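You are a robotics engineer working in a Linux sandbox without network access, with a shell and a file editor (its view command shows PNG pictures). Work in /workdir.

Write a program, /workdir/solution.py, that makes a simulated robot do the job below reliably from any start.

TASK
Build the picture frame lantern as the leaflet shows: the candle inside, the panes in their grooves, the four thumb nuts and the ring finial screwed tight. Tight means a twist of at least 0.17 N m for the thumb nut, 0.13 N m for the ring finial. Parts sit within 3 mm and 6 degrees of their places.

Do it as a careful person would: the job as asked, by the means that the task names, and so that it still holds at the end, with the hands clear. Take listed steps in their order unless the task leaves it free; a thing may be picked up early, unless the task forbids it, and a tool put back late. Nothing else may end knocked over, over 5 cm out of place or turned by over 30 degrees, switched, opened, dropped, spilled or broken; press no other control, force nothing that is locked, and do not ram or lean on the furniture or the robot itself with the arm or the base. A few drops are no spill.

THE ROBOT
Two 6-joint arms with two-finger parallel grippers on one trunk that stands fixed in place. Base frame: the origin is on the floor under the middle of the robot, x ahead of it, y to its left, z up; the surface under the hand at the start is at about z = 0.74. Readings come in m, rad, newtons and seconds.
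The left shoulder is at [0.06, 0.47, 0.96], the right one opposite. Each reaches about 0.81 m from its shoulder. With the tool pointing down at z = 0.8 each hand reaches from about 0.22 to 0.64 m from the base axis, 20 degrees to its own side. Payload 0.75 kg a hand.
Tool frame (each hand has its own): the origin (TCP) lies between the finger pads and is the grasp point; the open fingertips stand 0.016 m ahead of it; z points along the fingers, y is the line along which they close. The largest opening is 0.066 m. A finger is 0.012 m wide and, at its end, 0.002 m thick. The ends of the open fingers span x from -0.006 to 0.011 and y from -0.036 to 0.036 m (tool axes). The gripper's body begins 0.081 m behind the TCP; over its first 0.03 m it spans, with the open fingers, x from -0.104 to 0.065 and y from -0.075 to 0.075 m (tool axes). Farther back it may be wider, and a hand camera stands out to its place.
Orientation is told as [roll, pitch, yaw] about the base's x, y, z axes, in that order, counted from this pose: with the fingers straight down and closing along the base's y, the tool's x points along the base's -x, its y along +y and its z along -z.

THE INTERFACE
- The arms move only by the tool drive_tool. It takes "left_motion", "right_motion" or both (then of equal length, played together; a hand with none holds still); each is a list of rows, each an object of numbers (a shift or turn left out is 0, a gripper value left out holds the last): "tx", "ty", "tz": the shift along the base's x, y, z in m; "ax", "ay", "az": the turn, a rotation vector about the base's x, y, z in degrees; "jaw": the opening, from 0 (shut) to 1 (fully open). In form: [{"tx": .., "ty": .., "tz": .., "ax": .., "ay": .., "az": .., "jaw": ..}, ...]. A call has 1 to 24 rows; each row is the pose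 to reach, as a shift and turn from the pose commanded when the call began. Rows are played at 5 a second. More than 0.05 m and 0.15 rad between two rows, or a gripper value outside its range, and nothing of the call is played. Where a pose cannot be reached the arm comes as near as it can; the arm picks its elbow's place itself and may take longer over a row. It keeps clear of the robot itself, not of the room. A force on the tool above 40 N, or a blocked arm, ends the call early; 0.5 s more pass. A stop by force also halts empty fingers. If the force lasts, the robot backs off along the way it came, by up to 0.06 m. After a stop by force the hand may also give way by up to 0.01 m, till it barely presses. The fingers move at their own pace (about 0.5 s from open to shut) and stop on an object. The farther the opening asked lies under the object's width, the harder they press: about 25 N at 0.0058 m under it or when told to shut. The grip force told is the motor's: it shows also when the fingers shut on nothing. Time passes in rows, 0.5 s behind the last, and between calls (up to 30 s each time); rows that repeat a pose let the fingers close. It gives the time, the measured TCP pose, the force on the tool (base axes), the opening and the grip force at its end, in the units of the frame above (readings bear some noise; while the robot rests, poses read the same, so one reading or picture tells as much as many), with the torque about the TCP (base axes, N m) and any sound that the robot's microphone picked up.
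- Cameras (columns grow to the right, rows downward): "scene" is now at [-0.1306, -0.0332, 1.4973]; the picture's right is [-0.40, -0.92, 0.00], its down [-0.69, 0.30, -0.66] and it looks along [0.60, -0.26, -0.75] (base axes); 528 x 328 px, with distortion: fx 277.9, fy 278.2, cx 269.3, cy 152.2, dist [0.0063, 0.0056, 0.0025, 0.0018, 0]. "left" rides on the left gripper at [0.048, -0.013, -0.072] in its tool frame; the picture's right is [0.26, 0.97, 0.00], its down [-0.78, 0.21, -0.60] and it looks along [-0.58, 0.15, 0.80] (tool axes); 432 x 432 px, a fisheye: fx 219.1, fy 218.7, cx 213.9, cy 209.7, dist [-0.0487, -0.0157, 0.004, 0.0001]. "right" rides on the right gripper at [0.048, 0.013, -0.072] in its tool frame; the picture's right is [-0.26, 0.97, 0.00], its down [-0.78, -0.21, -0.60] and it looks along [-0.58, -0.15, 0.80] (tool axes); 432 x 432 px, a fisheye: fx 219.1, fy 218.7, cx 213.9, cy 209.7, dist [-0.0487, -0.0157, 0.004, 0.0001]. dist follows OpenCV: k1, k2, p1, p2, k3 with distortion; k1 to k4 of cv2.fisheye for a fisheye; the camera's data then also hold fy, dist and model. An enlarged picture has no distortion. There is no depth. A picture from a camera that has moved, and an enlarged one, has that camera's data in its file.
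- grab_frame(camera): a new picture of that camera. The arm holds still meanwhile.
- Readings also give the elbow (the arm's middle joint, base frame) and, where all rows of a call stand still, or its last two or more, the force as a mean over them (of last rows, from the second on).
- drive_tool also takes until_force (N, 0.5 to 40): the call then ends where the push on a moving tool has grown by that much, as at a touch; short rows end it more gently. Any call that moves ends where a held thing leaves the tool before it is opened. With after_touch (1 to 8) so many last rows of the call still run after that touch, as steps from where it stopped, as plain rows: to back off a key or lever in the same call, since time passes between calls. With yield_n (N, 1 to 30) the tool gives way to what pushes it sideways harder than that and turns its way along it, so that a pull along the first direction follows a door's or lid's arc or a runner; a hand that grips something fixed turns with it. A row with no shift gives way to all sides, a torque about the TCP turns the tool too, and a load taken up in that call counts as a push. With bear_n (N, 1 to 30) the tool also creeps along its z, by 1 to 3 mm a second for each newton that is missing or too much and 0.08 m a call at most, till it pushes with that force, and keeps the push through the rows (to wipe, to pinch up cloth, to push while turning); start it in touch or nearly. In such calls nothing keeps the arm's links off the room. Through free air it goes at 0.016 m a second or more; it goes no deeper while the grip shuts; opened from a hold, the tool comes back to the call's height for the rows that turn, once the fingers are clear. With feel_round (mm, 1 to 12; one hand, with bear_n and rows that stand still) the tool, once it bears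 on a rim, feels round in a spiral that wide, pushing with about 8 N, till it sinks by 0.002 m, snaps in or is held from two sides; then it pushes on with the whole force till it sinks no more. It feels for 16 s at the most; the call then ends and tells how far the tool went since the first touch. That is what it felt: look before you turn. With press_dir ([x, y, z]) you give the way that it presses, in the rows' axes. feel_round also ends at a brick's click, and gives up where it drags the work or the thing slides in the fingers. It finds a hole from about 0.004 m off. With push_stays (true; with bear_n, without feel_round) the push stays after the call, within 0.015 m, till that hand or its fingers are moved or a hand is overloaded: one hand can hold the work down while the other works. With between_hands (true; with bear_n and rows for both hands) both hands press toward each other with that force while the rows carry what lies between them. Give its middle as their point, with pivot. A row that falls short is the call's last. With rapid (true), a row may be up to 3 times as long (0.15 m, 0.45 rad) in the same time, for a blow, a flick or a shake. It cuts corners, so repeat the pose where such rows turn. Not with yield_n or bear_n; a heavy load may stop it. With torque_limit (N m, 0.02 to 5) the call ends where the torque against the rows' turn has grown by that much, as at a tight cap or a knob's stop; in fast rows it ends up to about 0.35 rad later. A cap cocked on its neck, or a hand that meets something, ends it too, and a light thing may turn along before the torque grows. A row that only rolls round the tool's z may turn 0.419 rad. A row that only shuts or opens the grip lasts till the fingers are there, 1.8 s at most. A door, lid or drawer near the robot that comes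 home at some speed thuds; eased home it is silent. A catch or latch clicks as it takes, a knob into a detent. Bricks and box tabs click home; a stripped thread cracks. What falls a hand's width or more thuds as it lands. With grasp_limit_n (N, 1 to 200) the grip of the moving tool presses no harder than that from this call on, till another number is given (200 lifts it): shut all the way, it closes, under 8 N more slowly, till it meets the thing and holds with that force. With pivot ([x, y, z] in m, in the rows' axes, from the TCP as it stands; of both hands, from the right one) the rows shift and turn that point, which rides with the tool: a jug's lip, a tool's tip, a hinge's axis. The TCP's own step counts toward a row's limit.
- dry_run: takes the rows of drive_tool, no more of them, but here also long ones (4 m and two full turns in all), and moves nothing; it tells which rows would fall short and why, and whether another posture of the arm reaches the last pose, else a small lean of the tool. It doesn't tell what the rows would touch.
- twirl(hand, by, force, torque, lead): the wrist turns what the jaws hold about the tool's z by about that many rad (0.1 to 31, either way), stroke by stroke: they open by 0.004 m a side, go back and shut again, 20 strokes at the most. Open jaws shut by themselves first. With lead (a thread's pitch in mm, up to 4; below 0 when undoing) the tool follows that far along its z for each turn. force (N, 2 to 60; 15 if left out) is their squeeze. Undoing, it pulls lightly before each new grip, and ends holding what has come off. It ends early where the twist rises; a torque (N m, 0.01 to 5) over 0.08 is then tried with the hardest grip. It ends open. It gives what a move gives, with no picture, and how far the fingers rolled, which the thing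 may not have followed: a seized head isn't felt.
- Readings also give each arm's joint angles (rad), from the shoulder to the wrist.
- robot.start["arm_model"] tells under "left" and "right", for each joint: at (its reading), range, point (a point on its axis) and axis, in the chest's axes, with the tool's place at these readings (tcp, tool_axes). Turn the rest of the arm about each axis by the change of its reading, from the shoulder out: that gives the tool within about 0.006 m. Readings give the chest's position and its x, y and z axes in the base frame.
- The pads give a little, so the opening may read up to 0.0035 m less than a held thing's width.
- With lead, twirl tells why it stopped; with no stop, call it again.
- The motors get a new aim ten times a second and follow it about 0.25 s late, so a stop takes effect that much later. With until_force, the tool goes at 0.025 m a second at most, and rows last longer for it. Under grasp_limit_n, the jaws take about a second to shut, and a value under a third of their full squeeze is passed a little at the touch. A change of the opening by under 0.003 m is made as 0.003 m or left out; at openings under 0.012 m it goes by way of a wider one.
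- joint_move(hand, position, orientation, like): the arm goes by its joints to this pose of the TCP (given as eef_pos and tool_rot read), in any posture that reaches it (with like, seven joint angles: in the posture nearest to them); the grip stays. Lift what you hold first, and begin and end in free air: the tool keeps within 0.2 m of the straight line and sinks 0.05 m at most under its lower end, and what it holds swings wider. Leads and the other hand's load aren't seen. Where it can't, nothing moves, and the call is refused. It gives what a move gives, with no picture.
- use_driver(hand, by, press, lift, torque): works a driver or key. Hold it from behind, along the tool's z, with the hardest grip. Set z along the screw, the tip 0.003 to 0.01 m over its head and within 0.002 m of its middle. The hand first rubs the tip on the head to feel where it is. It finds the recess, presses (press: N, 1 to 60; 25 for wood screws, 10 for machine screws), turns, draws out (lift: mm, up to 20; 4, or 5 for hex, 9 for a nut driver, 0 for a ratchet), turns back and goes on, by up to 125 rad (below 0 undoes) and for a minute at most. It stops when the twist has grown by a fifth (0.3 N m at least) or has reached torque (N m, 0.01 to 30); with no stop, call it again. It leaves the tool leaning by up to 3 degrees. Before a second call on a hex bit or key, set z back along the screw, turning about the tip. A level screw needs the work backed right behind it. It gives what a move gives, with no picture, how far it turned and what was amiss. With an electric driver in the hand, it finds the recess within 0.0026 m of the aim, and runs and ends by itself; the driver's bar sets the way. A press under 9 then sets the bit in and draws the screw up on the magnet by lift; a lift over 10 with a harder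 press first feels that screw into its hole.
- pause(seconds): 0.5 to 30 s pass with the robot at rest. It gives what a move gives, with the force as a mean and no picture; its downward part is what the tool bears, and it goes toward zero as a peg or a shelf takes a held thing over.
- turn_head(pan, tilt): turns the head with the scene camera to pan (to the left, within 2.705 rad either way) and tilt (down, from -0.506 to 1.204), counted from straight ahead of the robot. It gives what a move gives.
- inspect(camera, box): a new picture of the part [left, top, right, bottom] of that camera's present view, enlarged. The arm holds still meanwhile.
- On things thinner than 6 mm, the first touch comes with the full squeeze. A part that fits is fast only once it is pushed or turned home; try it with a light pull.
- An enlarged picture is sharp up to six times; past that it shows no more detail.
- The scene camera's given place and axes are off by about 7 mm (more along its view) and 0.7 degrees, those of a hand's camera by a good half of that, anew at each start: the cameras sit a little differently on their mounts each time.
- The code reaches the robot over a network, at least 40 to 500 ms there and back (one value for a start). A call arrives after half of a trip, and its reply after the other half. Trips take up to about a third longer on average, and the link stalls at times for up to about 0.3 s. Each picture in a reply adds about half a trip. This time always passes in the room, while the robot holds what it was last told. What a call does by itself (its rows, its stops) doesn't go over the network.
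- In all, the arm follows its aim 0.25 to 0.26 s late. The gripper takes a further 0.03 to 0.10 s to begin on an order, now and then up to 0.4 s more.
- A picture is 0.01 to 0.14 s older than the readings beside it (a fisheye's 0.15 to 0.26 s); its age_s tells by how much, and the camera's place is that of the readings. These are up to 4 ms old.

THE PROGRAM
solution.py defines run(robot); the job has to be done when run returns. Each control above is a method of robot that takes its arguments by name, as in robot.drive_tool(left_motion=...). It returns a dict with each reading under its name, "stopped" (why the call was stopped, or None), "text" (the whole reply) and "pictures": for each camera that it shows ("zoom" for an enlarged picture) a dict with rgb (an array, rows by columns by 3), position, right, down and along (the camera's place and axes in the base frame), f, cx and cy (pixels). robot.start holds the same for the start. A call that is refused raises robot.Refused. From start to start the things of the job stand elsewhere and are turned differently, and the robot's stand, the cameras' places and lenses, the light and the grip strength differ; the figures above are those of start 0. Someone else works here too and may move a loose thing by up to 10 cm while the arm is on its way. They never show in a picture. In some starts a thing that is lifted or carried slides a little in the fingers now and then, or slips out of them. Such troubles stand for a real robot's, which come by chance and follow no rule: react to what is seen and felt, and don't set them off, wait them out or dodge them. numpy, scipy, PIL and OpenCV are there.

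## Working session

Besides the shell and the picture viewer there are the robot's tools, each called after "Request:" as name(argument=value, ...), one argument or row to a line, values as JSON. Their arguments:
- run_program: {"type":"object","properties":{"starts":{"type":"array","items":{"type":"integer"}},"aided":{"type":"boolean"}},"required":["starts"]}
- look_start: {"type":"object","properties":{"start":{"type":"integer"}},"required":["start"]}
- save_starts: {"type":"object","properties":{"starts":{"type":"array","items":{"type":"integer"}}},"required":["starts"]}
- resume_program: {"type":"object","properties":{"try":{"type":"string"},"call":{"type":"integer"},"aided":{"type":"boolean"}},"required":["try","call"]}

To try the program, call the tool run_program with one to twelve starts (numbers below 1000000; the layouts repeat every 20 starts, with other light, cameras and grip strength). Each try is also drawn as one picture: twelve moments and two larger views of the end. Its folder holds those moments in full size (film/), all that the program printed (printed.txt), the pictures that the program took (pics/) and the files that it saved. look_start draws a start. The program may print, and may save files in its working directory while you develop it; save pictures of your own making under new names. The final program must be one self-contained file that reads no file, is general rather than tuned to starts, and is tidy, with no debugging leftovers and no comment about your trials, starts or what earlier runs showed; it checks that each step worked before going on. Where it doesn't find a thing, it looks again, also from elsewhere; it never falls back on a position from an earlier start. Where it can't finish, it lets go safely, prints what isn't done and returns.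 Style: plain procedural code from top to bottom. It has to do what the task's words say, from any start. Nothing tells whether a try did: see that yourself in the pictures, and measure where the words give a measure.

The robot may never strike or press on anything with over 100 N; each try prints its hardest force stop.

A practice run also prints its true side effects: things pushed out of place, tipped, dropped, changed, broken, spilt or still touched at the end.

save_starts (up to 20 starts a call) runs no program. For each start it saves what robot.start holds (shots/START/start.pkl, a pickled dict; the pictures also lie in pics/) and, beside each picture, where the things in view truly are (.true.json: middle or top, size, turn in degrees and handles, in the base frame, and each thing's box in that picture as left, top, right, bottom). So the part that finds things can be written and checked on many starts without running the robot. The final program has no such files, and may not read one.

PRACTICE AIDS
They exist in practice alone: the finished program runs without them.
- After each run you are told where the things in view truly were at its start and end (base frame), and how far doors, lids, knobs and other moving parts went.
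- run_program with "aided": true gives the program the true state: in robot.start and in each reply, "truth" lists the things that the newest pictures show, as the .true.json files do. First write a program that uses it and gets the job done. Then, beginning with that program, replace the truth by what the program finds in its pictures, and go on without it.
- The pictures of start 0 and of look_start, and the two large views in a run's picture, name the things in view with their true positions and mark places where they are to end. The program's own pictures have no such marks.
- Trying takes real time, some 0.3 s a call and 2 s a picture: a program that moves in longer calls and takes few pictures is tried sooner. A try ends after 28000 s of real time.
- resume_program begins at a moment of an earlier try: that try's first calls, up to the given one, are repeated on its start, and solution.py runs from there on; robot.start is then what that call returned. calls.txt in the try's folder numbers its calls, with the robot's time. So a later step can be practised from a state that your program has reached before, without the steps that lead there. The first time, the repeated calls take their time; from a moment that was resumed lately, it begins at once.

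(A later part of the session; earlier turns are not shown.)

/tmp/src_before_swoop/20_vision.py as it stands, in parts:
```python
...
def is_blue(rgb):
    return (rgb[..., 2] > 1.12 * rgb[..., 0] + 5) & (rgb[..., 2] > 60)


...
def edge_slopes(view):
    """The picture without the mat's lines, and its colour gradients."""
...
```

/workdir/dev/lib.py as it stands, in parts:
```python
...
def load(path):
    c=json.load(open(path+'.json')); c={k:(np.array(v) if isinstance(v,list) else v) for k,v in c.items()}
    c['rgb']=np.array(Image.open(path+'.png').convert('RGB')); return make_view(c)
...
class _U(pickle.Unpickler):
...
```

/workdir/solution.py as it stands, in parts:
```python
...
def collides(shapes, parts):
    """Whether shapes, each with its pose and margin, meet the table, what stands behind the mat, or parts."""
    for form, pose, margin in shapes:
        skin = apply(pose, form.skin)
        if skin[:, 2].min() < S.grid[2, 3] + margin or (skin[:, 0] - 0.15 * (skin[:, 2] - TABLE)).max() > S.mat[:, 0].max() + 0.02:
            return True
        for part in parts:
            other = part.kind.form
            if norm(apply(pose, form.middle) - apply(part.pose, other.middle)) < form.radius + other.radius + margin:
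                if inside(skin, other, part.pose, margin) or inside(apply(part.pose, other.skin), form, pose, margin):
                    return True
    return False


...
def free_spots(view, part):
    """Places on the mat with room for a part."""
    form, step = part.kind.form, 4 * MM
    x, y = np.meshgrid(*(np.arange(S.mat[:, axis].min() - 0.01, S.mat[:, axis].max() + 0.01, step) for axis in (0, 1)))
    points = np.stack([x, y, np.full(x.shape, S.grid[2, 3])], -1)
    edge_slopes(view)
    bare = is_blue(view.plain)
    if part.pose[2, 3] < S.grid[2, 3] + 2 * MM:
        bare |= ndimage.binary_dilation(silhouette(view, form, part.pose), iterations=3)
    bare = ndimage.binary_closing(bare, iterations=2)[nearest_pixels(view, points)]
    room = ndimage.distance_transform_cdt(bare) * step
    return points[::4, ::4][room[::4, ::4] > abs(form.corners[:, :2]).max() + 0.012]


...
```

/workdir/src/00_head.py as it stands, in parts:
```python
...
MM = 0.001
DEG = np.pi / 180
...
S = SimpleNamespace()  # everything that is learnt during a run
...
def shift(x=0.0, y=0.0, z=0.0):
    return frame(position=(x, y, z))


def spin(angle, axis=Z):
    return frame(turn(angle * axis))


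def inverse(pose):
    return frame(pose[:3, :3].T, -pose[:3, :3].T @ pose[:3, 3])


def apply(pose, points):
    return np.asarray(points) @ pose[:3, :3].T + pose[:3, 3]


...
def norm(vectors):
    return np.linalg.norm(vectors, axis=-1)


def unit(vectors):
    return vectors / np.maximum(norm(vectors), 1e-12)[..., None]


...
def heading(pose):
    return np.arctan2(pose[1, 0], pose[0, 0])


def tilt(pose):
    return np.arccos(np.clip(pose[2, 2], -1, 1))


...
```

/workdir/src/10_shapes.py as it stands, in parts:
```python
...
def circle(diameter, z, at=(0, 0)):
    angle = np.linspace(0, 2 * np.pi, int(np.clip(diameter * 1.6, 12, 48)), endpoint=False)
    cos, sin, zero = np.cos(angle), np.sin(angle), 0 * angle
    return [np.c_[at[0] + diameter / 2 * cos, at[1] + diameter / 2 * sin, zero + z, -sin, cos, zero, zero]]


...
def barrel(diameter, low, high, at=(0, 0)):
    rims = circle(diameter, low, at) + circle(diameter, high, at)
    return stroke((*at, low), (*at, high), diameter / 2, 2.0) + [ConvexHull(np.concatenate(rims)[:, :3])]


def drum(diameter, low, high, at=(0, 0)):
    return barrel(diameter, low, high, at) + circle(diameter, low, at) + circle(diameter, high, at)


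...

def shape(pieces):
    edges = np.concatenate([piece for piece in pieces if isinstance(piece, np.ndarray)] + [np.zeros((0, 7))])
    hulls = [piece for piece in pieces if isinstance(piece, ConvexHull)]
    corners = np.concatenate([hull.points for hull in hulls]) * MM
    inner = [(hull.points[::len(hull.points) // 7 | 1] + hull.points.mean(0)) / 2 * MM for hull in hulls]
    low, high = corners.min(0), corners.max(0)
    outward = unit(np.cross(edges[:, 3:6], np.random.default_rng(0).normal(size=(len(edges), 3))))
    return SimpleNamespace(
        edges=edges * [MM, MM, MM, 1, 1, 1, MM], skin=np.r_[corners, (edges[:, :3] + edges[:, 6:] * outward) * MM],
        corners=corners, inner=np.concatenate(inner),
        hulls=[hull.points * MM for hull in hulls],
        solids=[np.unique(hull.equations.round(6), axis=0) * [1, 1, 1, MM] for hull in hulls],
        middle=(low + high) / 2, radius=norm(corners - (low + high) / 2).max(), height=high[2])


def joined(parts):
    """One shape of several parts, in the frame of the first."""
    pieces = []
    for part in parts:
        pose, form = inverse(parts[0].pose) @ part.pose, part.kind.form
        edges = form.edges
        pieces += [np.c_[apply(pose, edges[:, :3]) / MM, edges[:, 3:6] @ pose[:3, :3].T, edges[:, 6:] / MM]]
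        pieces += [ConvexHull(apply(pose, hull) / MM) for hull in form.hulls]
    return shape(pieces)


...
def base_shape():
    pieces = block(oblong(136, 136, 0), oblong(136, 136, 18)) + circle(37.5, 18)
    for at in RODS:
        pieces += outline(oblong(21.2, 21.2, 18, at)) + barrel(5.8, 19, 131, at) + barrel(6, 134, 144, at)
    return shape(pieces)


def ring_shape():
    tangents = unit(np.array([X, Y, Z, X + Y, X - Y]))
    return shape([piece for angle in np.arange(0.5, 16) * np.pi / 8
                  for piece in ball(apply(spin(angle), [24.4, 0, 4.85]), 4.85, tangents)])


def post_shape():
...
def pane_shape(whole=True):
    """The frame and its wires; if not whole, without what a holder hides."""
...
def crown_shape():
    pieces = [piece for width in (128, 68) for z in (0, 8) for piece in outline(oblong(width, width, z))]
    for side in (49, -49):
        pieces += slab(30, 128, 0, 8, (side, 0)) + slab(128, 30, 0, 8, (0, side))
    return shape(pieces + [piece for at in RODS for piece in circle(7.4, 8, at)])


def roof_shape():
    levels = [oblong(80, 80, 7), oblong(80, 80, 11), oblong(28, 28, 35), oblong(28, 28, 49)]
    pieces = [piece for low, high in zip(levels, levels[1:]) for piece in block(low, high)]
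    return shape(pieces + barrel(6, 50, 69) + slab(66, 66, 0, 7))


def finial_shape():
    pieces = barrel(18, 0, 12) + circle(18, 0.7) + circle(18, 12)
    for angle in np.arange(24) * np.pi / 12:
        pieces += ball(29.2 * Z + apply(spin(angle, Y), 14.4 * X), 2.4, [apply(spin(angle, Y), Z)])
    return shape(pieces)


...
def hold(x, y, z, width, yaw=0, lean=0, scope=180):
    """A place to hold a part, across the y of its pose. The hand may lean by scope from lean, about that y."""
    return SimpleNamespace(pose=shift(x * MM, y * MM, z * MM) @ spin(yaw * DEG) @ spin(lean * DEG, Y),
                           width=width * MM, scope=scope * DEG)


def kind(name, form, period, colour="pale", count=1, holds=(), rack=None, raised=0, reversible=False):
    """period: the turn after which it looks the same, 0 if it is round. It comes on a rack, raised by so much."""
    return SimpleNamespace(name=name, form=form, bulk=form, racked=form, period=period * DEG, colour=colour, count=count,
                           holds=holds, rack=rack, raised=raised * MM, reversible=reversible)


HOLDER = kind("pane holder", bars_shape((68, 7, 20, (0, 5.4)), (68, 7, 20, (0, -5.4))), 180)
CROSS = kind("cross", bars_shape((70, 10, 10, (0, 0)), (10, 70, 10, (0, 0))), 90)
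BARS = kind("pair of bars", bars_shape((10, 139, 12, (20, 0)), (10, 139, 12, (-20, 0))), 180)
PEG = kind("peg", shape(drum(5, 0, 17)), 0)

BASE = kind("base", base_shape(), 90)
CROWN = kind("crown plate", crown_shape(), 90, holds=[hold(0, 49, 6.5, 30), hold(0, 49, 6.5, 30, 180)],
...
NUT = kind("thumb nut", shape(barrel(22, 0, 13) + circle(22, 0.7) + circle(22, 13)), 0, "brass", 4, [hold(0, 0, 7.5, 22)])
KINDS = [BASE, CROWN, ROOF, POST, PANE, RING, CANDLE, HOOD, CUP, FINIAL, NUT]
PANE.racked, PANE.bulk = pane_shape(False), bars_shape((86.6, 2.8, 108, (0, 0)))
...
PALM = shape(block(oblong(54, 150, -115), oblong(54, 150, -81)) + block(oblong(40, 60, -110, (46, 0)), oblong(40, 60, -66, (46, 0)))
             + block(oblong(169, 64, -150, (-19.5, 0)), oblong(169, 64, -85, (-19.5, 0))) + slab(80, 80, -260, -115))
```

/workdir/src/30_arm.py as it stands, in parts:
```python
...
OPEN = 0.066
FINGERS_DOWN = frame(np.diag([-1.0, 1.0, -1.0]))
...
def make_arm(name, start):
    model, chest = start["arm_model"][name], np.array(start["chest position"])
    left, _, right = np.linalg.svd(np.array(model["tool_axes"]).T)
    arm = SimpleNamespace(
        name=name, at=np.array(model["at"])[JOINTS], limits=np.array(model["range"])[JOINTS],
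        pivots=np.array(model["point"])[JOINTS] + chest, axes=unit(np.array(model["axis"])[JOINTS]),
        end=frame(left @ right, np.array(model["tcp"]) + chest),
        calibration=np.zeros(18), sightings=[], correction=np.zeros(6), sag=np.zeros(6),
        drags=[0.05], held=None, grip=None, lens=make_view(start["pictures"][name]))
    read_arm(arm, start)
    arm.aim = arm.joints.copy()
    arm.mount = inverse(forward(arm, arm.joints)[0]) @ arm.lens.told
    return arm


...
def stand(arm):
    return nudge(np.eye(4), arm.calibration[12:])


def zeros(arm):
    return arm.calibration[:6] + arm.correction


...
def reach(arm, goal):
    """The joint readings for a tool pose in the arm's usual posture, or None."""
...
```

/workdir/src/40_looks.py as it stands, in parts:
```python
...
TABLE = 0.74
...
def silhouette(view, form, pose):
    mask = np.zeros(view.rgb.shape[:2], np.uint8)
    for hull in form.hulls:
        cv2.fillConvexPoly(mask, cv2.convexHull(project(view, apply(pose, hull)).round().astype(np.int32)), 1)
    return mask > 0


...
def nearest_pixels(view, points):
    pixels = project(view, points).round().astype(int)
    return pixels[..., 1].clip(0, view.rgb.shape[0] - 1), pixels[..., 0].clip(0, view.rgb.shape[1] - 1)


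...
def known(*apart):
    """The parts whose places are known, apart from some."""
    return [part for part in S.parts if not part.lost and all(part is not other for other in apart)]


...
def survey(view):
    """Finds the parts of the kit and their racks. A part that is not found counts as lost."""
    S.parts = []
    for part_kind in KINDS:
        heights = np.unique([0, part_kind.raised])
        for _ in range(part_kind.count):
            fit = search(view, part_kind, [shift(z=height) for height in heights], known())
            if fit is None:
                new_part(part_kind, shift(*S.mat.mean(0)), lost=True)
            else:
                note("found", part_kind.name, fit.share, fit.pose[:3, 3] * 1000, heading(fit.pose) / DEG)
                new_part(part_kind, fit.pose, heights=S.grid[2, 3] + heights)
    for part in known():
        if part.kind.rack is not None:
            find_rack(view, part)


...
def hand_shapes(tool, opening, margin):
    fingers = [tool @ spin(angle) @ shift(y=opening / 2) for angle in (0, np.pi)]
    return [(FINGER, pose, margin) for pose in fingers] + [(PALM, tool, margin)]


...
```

View /tmp/m.png

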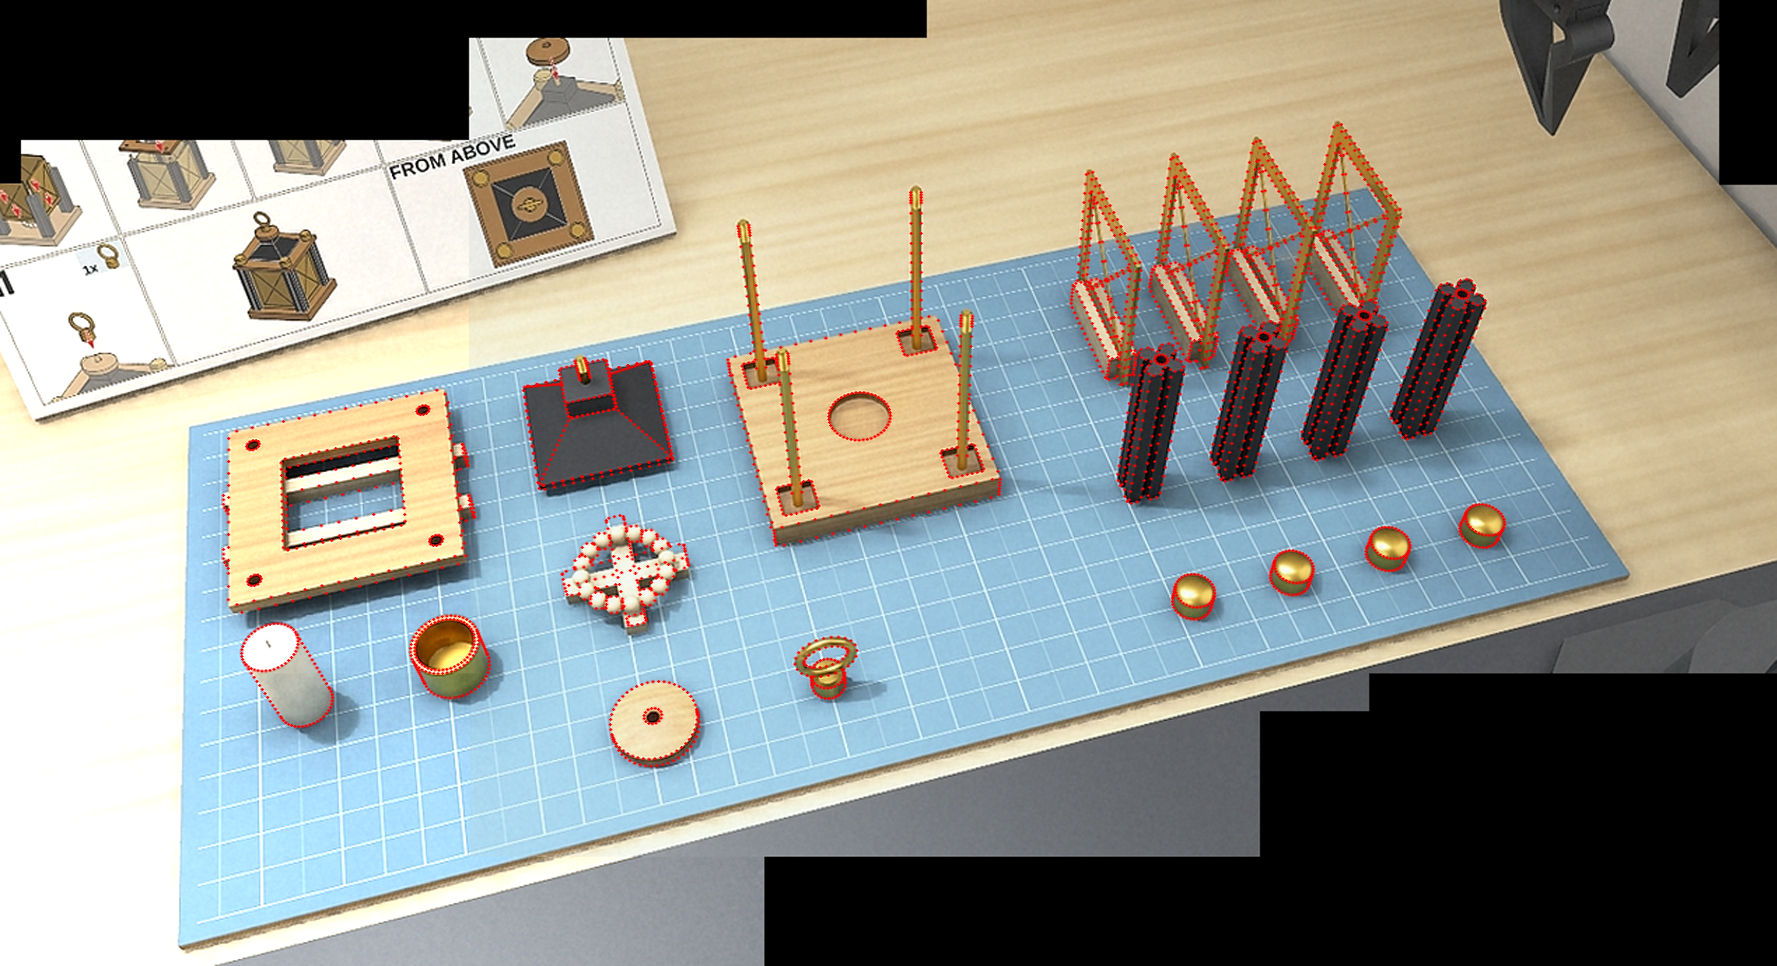

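```bash
cd /workdir; python3 - <<'E'
p='src/10_shapes.py'; s=open(p).read()
a=s.index('def shape('); b=s.index('def joined(')
s=s[:a]+'''def skin(hull):
    """Points all along the edges of a solid."""
    ends = hull.points[np.unique(np.sort(hull.simplices[:, [0, 1, 1, 2, 2, 0]].reshape(-1, 2)), axis=0)]
    points = np.concatenate([np.linspace(a, b, int(norm(b - a) / 2.5) + 2) for a, b in ends])
    return np.r_[hull.points, points[np.unique((points / 3).round(), axis=0, return_index=True)[1]]]


def shape(pieces):
    edges = np.concatenate([piece for piece in pieces if isinstance(piece, np.ndarray)] + [np.zeros((0, 7))])
    hulls = [piece for piece in pieces if isinstance(piece, ConvexHull)]
    corners = np.concatenate([hull.points for hull in hulls]) * MM
    inner = [(hull.points[::len(hull.points) // 7 | 1] + hull.points.mean(0)) / 2 * MM for hull in hulls]
    low, high = corners.min(0), corners.max(0)
    return SimpleNamespace(
        edges=edges * [MM, MM, MM, 1, 1, 1, MM], skin=np.concatenate([skin(hull) for hull in hulls]) * MM,
        corners=corners, inner=np.concatenate(inner), hulls=[hull.points * MM for hull in hulls],
        solids=[np.unique(hull.equations.round(6), axis=0) * [1, 1, 1, MM] for hull in hulls],
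        middle=(low + high) / 2, half=(high - low) / 2, radius=norm(corners - (low + high) / 2).max())


'''+s[b:]
s=s.replace('''def kind(name, form, period, colour="pale", count=1, holds=(), rack=None, raised=0, reversible=False):
    """period: the turn after which it looks the same, 0 if it is round. It comes on a rack, raised by so much."""
    return SimpleNamespace(name=name, form=form, bulk=form, racked=form, period=period * DEG, colour=colour, count=count,
                           holds=holds, rack=rack, raised=raised * MM, reversible=reversible)
''','''def kind(name, form, period, colour="pale", count=1, holds=(), rack=None, raised=0, reversible=False, rights=0):
    """period: the turn after which it looks the same, 0 if it is round. It comes on a rack, raised by so much.
    reversible: it is the same upside down. rights: the tilt from which it safely rights itself on the mat."""
    return SimpleNamespace(
        name=name, form=form, bulk=form, racked=form, period=period * DEG, colour=colour, count=count, holds=holds,
        rack=rack, raised=raised * MM, reversible=reversible, rights=rights * DEG)
''')
a=s.index('BASE = kind('); b=s.index('KINDS = [')
s=s[:a]+'''PANE_HOLDS = [hold(0, 0, 100, 3, scope=50), *[hold(x, 0, 100, 3, scope=50) for x in (-28, 28)],
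              *[hold(35.3, 0, z, 3, lean=90, scope=70) for z in (93, 73, 54, 35, 15)]]

BASE = kind("base", base_shape(), 90)
CROWN = kind("crown plate", crown_shape(), 90, holds=[hold(0, 49, 6.5, 30, yaw) for yaw in (0, 180)],
             rack=BARS, raised=12, reversible=True, rights=10)
ROOF = kind("roof", roof_shape(), 90, "dark", holds=[hold(0, 0, 42, 28)], rights=25)
POST = kind("post", post_shape(), 90, "dark", 4, [hold(0, 0, z, 20) for z in (62, 95)], PEG, reversible=True)
PANE = kind("pane", pane_shape(), 180, "brass", 4, PANE_HOLDS, HOLDER, reversible=True)
RING = kind("beaded ring", ring_shape(), 22.5, holds=[hold(0, 0, 6.5, 57)],
            rack=CROSS, raised=10, reversible=True, rights=20)
CANDLE = kind("candle", shape(drum(28, 0, 59)), 0, holds=[hold(0, 0, 40, 28)], rights=5)
HOOD = kind("hood", shape(drum(46, 0, 8) + circle(9.4, 12)), 0, holds=[hold(0, 0, 6.5, 46)], rights=25)
CUP = kind("candle cup", shape(drum(36, 0, 26) + circle(31.5, 26)), 0, "brass", holds=[hold(0, 0, 14, 36)], rights=20)
FINIAL = kind("ring finial", finial_shape(), 180, "brass", rights=10,
              holds=[hold(0, 0, 7.5, 18), hold(0, 0, 29.2, 33, 90)])
NUT = kind("thumb nut", shape(barrel(22, 0, 13) + circle(22, 0.7) + circle(22, 13)), 0, "brass", 4,
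           [hold(0, 0, 7.5, 22)], rights=20)
'''+s[b:]
open(p,'w').write(s)

p='src/40_looks.py'; s=open(p).read()
s=s.replace('''        heights = np.unique([0, part_kind.raised])
''','''        heights = np.unique([0, part_kind.raised])
''').replace("[shift(z=height) for height in heights], known())","[shift(z=part_kind.raised)], known())")
open(p,'w').write(s)
p='src/30_arm.py'; s=open(p).read()
s=s.replace("drags=[0.05], held=None, grip=None,","drags=[0.05], held=None, grip=None, width=0,")
open(p,'w').write(s)
E
cat > src/50_plan.py <<'E'


# ---------------------------------------------------------------- planning

BITE = 11 * MM  # how far ahead of the TCP the fingertips hold a thing
SPARE = 16 * MM  # how much wider than a part the fingers open
STRETCH = 0.594  # the farthest that the wrist is taken from the shoulder
STEEPEST = 56 * DEG  # the most that a hand leans
MAT = 6 * MM  # the mat's thickness


def inside(points, form, pose, margin):
    local = apply(inverse(pose), points)
    local = local[(abs(local - form.middle) < form.half + margin).all(1)]
    return len(local) > 0 and any((local @ planes[:, :3].T + planes[:, 3] < margin).all(1).any()
                                  for planes in form.solids)


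def ground(points):
    """The height of the mat or the table under the points."""
    local, corners = apply(inverse(S.grid), points)[..., :2], apply(inverse(S.grid), S.mat)[:, :2]
    return S.grid[2, 3] - MAT * ((local < corners.min(0) - 2 * MM) | (local > corners.max(0) + 2 * MM)).any(-1)


def collides(shapes, parts):
    """Whether shapes, each with its pose and margin, meet the table, what stands behind the mat, or parts."""
    for form, pose, margin in shapes:
        corners, points = apply(pose, form.corners), apply(pose, form.skin)
        behind = corners[:, 0] - 0.15 * (corners[:, 2] - TABLE) > S.mat[:, 0].max() + 0.02
        if behind.any() or (corners[:, 2] < ground(corners) + margin).any():
            return True
        for part in parts:
            other = part.kind.bulk
            apart = abs(apply(inverse(pose) @ part.pose, other.middle) - form.middle) - form.half
            if norm(apart.clip(0)) < other.radius + margin:
                if inside(points, other, part.pose, margin) or inside(apply(part.pose, other.skin), form, pose, margin):
                    return True
    return False


def lowest(form, pose):
    return apply(pose, form.corners)[:, 2].min()


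def highest(form, pose):
    return apply(pose, form.corners)[:, 2].max()


def clear_height(held):
    return 0.02 + max(highest(part.kind.form, part.pose) for part in known(held))


def column(arm, tool, rise, spacing=0.015, slanting=0.0):
    """Tool poses from tool upward, for the first slanting in the plane of the pads.

    They bend toward the shoulder where the arm could not reach.
    """
    poses, slant = [], Z - tool[:3, 1] * tool[2, 1]
    for height in np.linspace(0, max(rise, 0), int(max(rise, 0) / spacing) + 2):
        pose = shift(*slant[:2] / slant[2] * min(height, slanting), height) @ tool
        wrist = apply(pose, -0.2 * Z) - apply(stand(arm), arm.pivots[1])
        excess = max(norm(wrist[:2]) - np.sqrt(STRETCH ** 2 - wrist[2] ** 2), 0)
        poses.append(shift(*-excess * unit(wrist[:2])) @ pose)
    return poses


def leaning(tool):
    return np.arccos(np.clip(-tool[2, 2], -1, 1))


def strain(arm, tool, straight_up):
    """The cost of a tool pose from which the hand has to go straight up so far; inf if it is out of reach."""
    wrists = np.array([apply(shift(z=height) @ tool, -0.2 * Z) for height in (0, straight_up)])
    stretch = norm(wrists - apply(stand(arm), arm.pivots[1])).max()
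    joints = reach(arm, tool) if stretch < STRETCH else None
    if joints is None or abs(joints[5]) > 2.7 or abs(joints[3]) > 1.5 or joints[4] < 0.3:
        return np.inf
    return leaning(tool) / (10 * DEG) + 0.3 * abs(heading(tool @ FINGERS_DOWN)) + max(stretch - 0.565, 0) / 0.008


def has_room(arm, part, pose, way, straight_up):
    """Whether the open hand can come down to a part at pose."""
    tool, form, others = pose @ way.tool, part.kind.bulk, known(part)
    itself = [SimpleNamespace(kind=part.kind, pose=pose)]
    for step in column(arm, tool, max(clear_height(part) - lowest(form, pose), straight_up), slanting=0.02):
        shapes = hand_shapes(step, way.opening, 0.4 * MM)[:2] + [(PALM, step, 5 * MM)]
        if step[2, 3] < tool[2, 3] + 0.03 and collides(shapes, itself):
            return False
        if norm(step[:2, 3] - tool[:2, 3]) > MM and tilt(pose) < 0.05:
            shapes.append((form, step @ inverse(way.tool), 8 * MM))
        if collides(shapes, others):
            return False
    return True


def access(arm, part, poses, way, straight_up):
    """Of some poses of a part, the one that the hand gets at best, with its cost."""
    costs = [strain(arm, pose @ way.tool, straight_up) for pose in poses]
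    for number in np.argsort(costs):
        if costs[number] < np.inf and has_room(arm, part, poses[number], way, straight_up):
            return costs[number], poses[number]
    return np.inf, None


def turns(part_kind):
    return [spin(angle) for angle in np.arange(0, 2 * np.pi - 1e-6, part_kind.period or 15 * DEG)]


def ways_to_hold(part_kind):
    """Each way has the tool's pose in the part's frame as the hand comes (tool) and once it holds (grip).

    The two differ where a pane lies too flat: one finger goes under its edge, and it swings in line as it is lifted.
    """
    for number, place in enumerate(part_kind.holds):
        for lean in np.arange(-place.scope, place.scope + 1e-6, 5 * DEG if part_kind is not PANE else 10 * DEG):
            pads = place.pose @ spin(lean, Y)
            for shy in (0, 3 * MM):
                grip = pads @ shift(z=BITE + shy) @ FINGERS_DOWN
                yield SimpleNamespace(tool=grip, grip=grip, width=place.width, opening=min(place.width + SPARE, OPEN),
                                      cost=(number > 0) * (part_kind is not CROWN) + shy / MM, scoop=False)
            for slope in np.array([-50, -40, -30, -15, 15, 30, 40, 50]) * DEG if part_kind is PANE else []:
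                for depth in (0.012, 0.007) if abs(lean) < 25 * DEG else ():
                    edge, ahead = place.pose @ shift(z=8 * MM) @ spin(lean, Y), shift(z=0.016 - depth) @ FINGERS_DOWN
                    rise = depth * np.tan(slope)
                    yield SimpleNamespace(
                        tool=edge @ spin(slope, X) @ shift(y=-rise / 2) @ ahead, grip=edge @ ahead, width=place.width,
                        opening=abs(rise) + place.width / np.cos(slope) + 7 * MM, scoop=True,
                        cost=(number > 0) + 2 + (0.012 - depth) / MM + abs(slope) / (8 * DEG) + abs(lean) / (10 * DEG))


def plan(arm, part, source, targets, entry, steepest=STEEPEST, exit=0.03, holds=None):
    """The best way to take a part from source to one of the targets, or None.

    It has to go straight for exit at the source and for entry at the target, where the hand leans by steepest at most.
    """
    sources, options, best = np.array([source @ twist for twist in turns(part.kind)]), [], None
    for way in ways_to_hold(part.kind):
        leans = [np.arccos(np.clip(-poses[:, 2] @ tool[:, 2], -1, 1))
                 for poses, tool in ((sources, way.tool), (np.array(targets), way.grip))]
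        if leans[0].min() < STEEPEST and leans[1].min() < steepest + 0.02 and way.width in (holds or [way.width]):
            takes = sources[leans[0] < min(leans[0].min() + 12 * DEG, STEEPEST) if not part.kind.period else leans[0] < STEEPEST]
            puts = np.array(targets)[leans[1] < steepest + 0.02]
            options.append((way.cost + (leans[0].min() + leans[1].min()) / (10 * DEG), way, takes, puts))
    for least, way, takes, puts in sorted(options, key=lambda option: option[0]):
        if best is not None and best.cost < least:
            break
        take, way.source = access(arm, part, takes, way, exit)
        if take < np.inf:
            holding = SimpleNamespace(tool=way.grip, opening=min(way.width + SPARE, OPEN))
            put, way.target = access(arm, part, puts, holding, entry + 0.012)
            way.cost += take + put
            if way.cost < (np.inf if best is None else best.cost):
                best = way
    return best


def free_spots(view, part):
    """Places on the mat with room for a part."""
    form, step = part.kind.form, 4 * MM
    x, y = np.meshgrid(*(np.arange(S.mat[:, axis].min() - 0.01, S.mat[:, axis].max() + 0.01, step) for axis in (0, 1)))
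    points = np.stack([x, y, np.full(x.shape, S.grid[2, 3])], -1)
    edge_slopes(view)
    bare = is_blue(view.plain)
    if highest(form, part.pose) > lowest(form, part.pose) and not part.kind.raised:
        bare |= ndimage.binary_dilation(silhouette(view, form, part.pose), iterations=3)
    bare = ndimage.binary_closing(bare, iterations=2)[nearest_pixels(view, points)]
    room = ndimage.distance_transform_cdt(bare) * step
    return points[::2, ::2][room[::2, ::2] > abs(form.corners[:, :2]).max() + 0.008]
E
cd dev; cat > t6.py <<'E'
from lib import *
import lib
G=vars(lib)
d,n=_U(open('/workdir/runs/025_start5/'+[f for f in sorted(os.listdir('/workdir/runs/025_start5')) if 'step11' in f][0],'rb')).load() if 0 else (0,0)
E
ls ../runs/025_start5/cp* | tail -8
```

```text
../runs/025_start5/cp_0367_hover.pkl
../runs/025_start5/cp_0387_step9.pkl
../runs/025_start5/cp_0397_hover.pkl
../runs/025_start5/cp_0417_step10.pkl
../runs/025_start5/cp_0429_hover.pkl
../runs/025_start5/cp_0449_step11.pkl
../runs/025_start5/cp_0467_trouble.pkl
../runs/025_start5/cp_0476_step12.pkl
```

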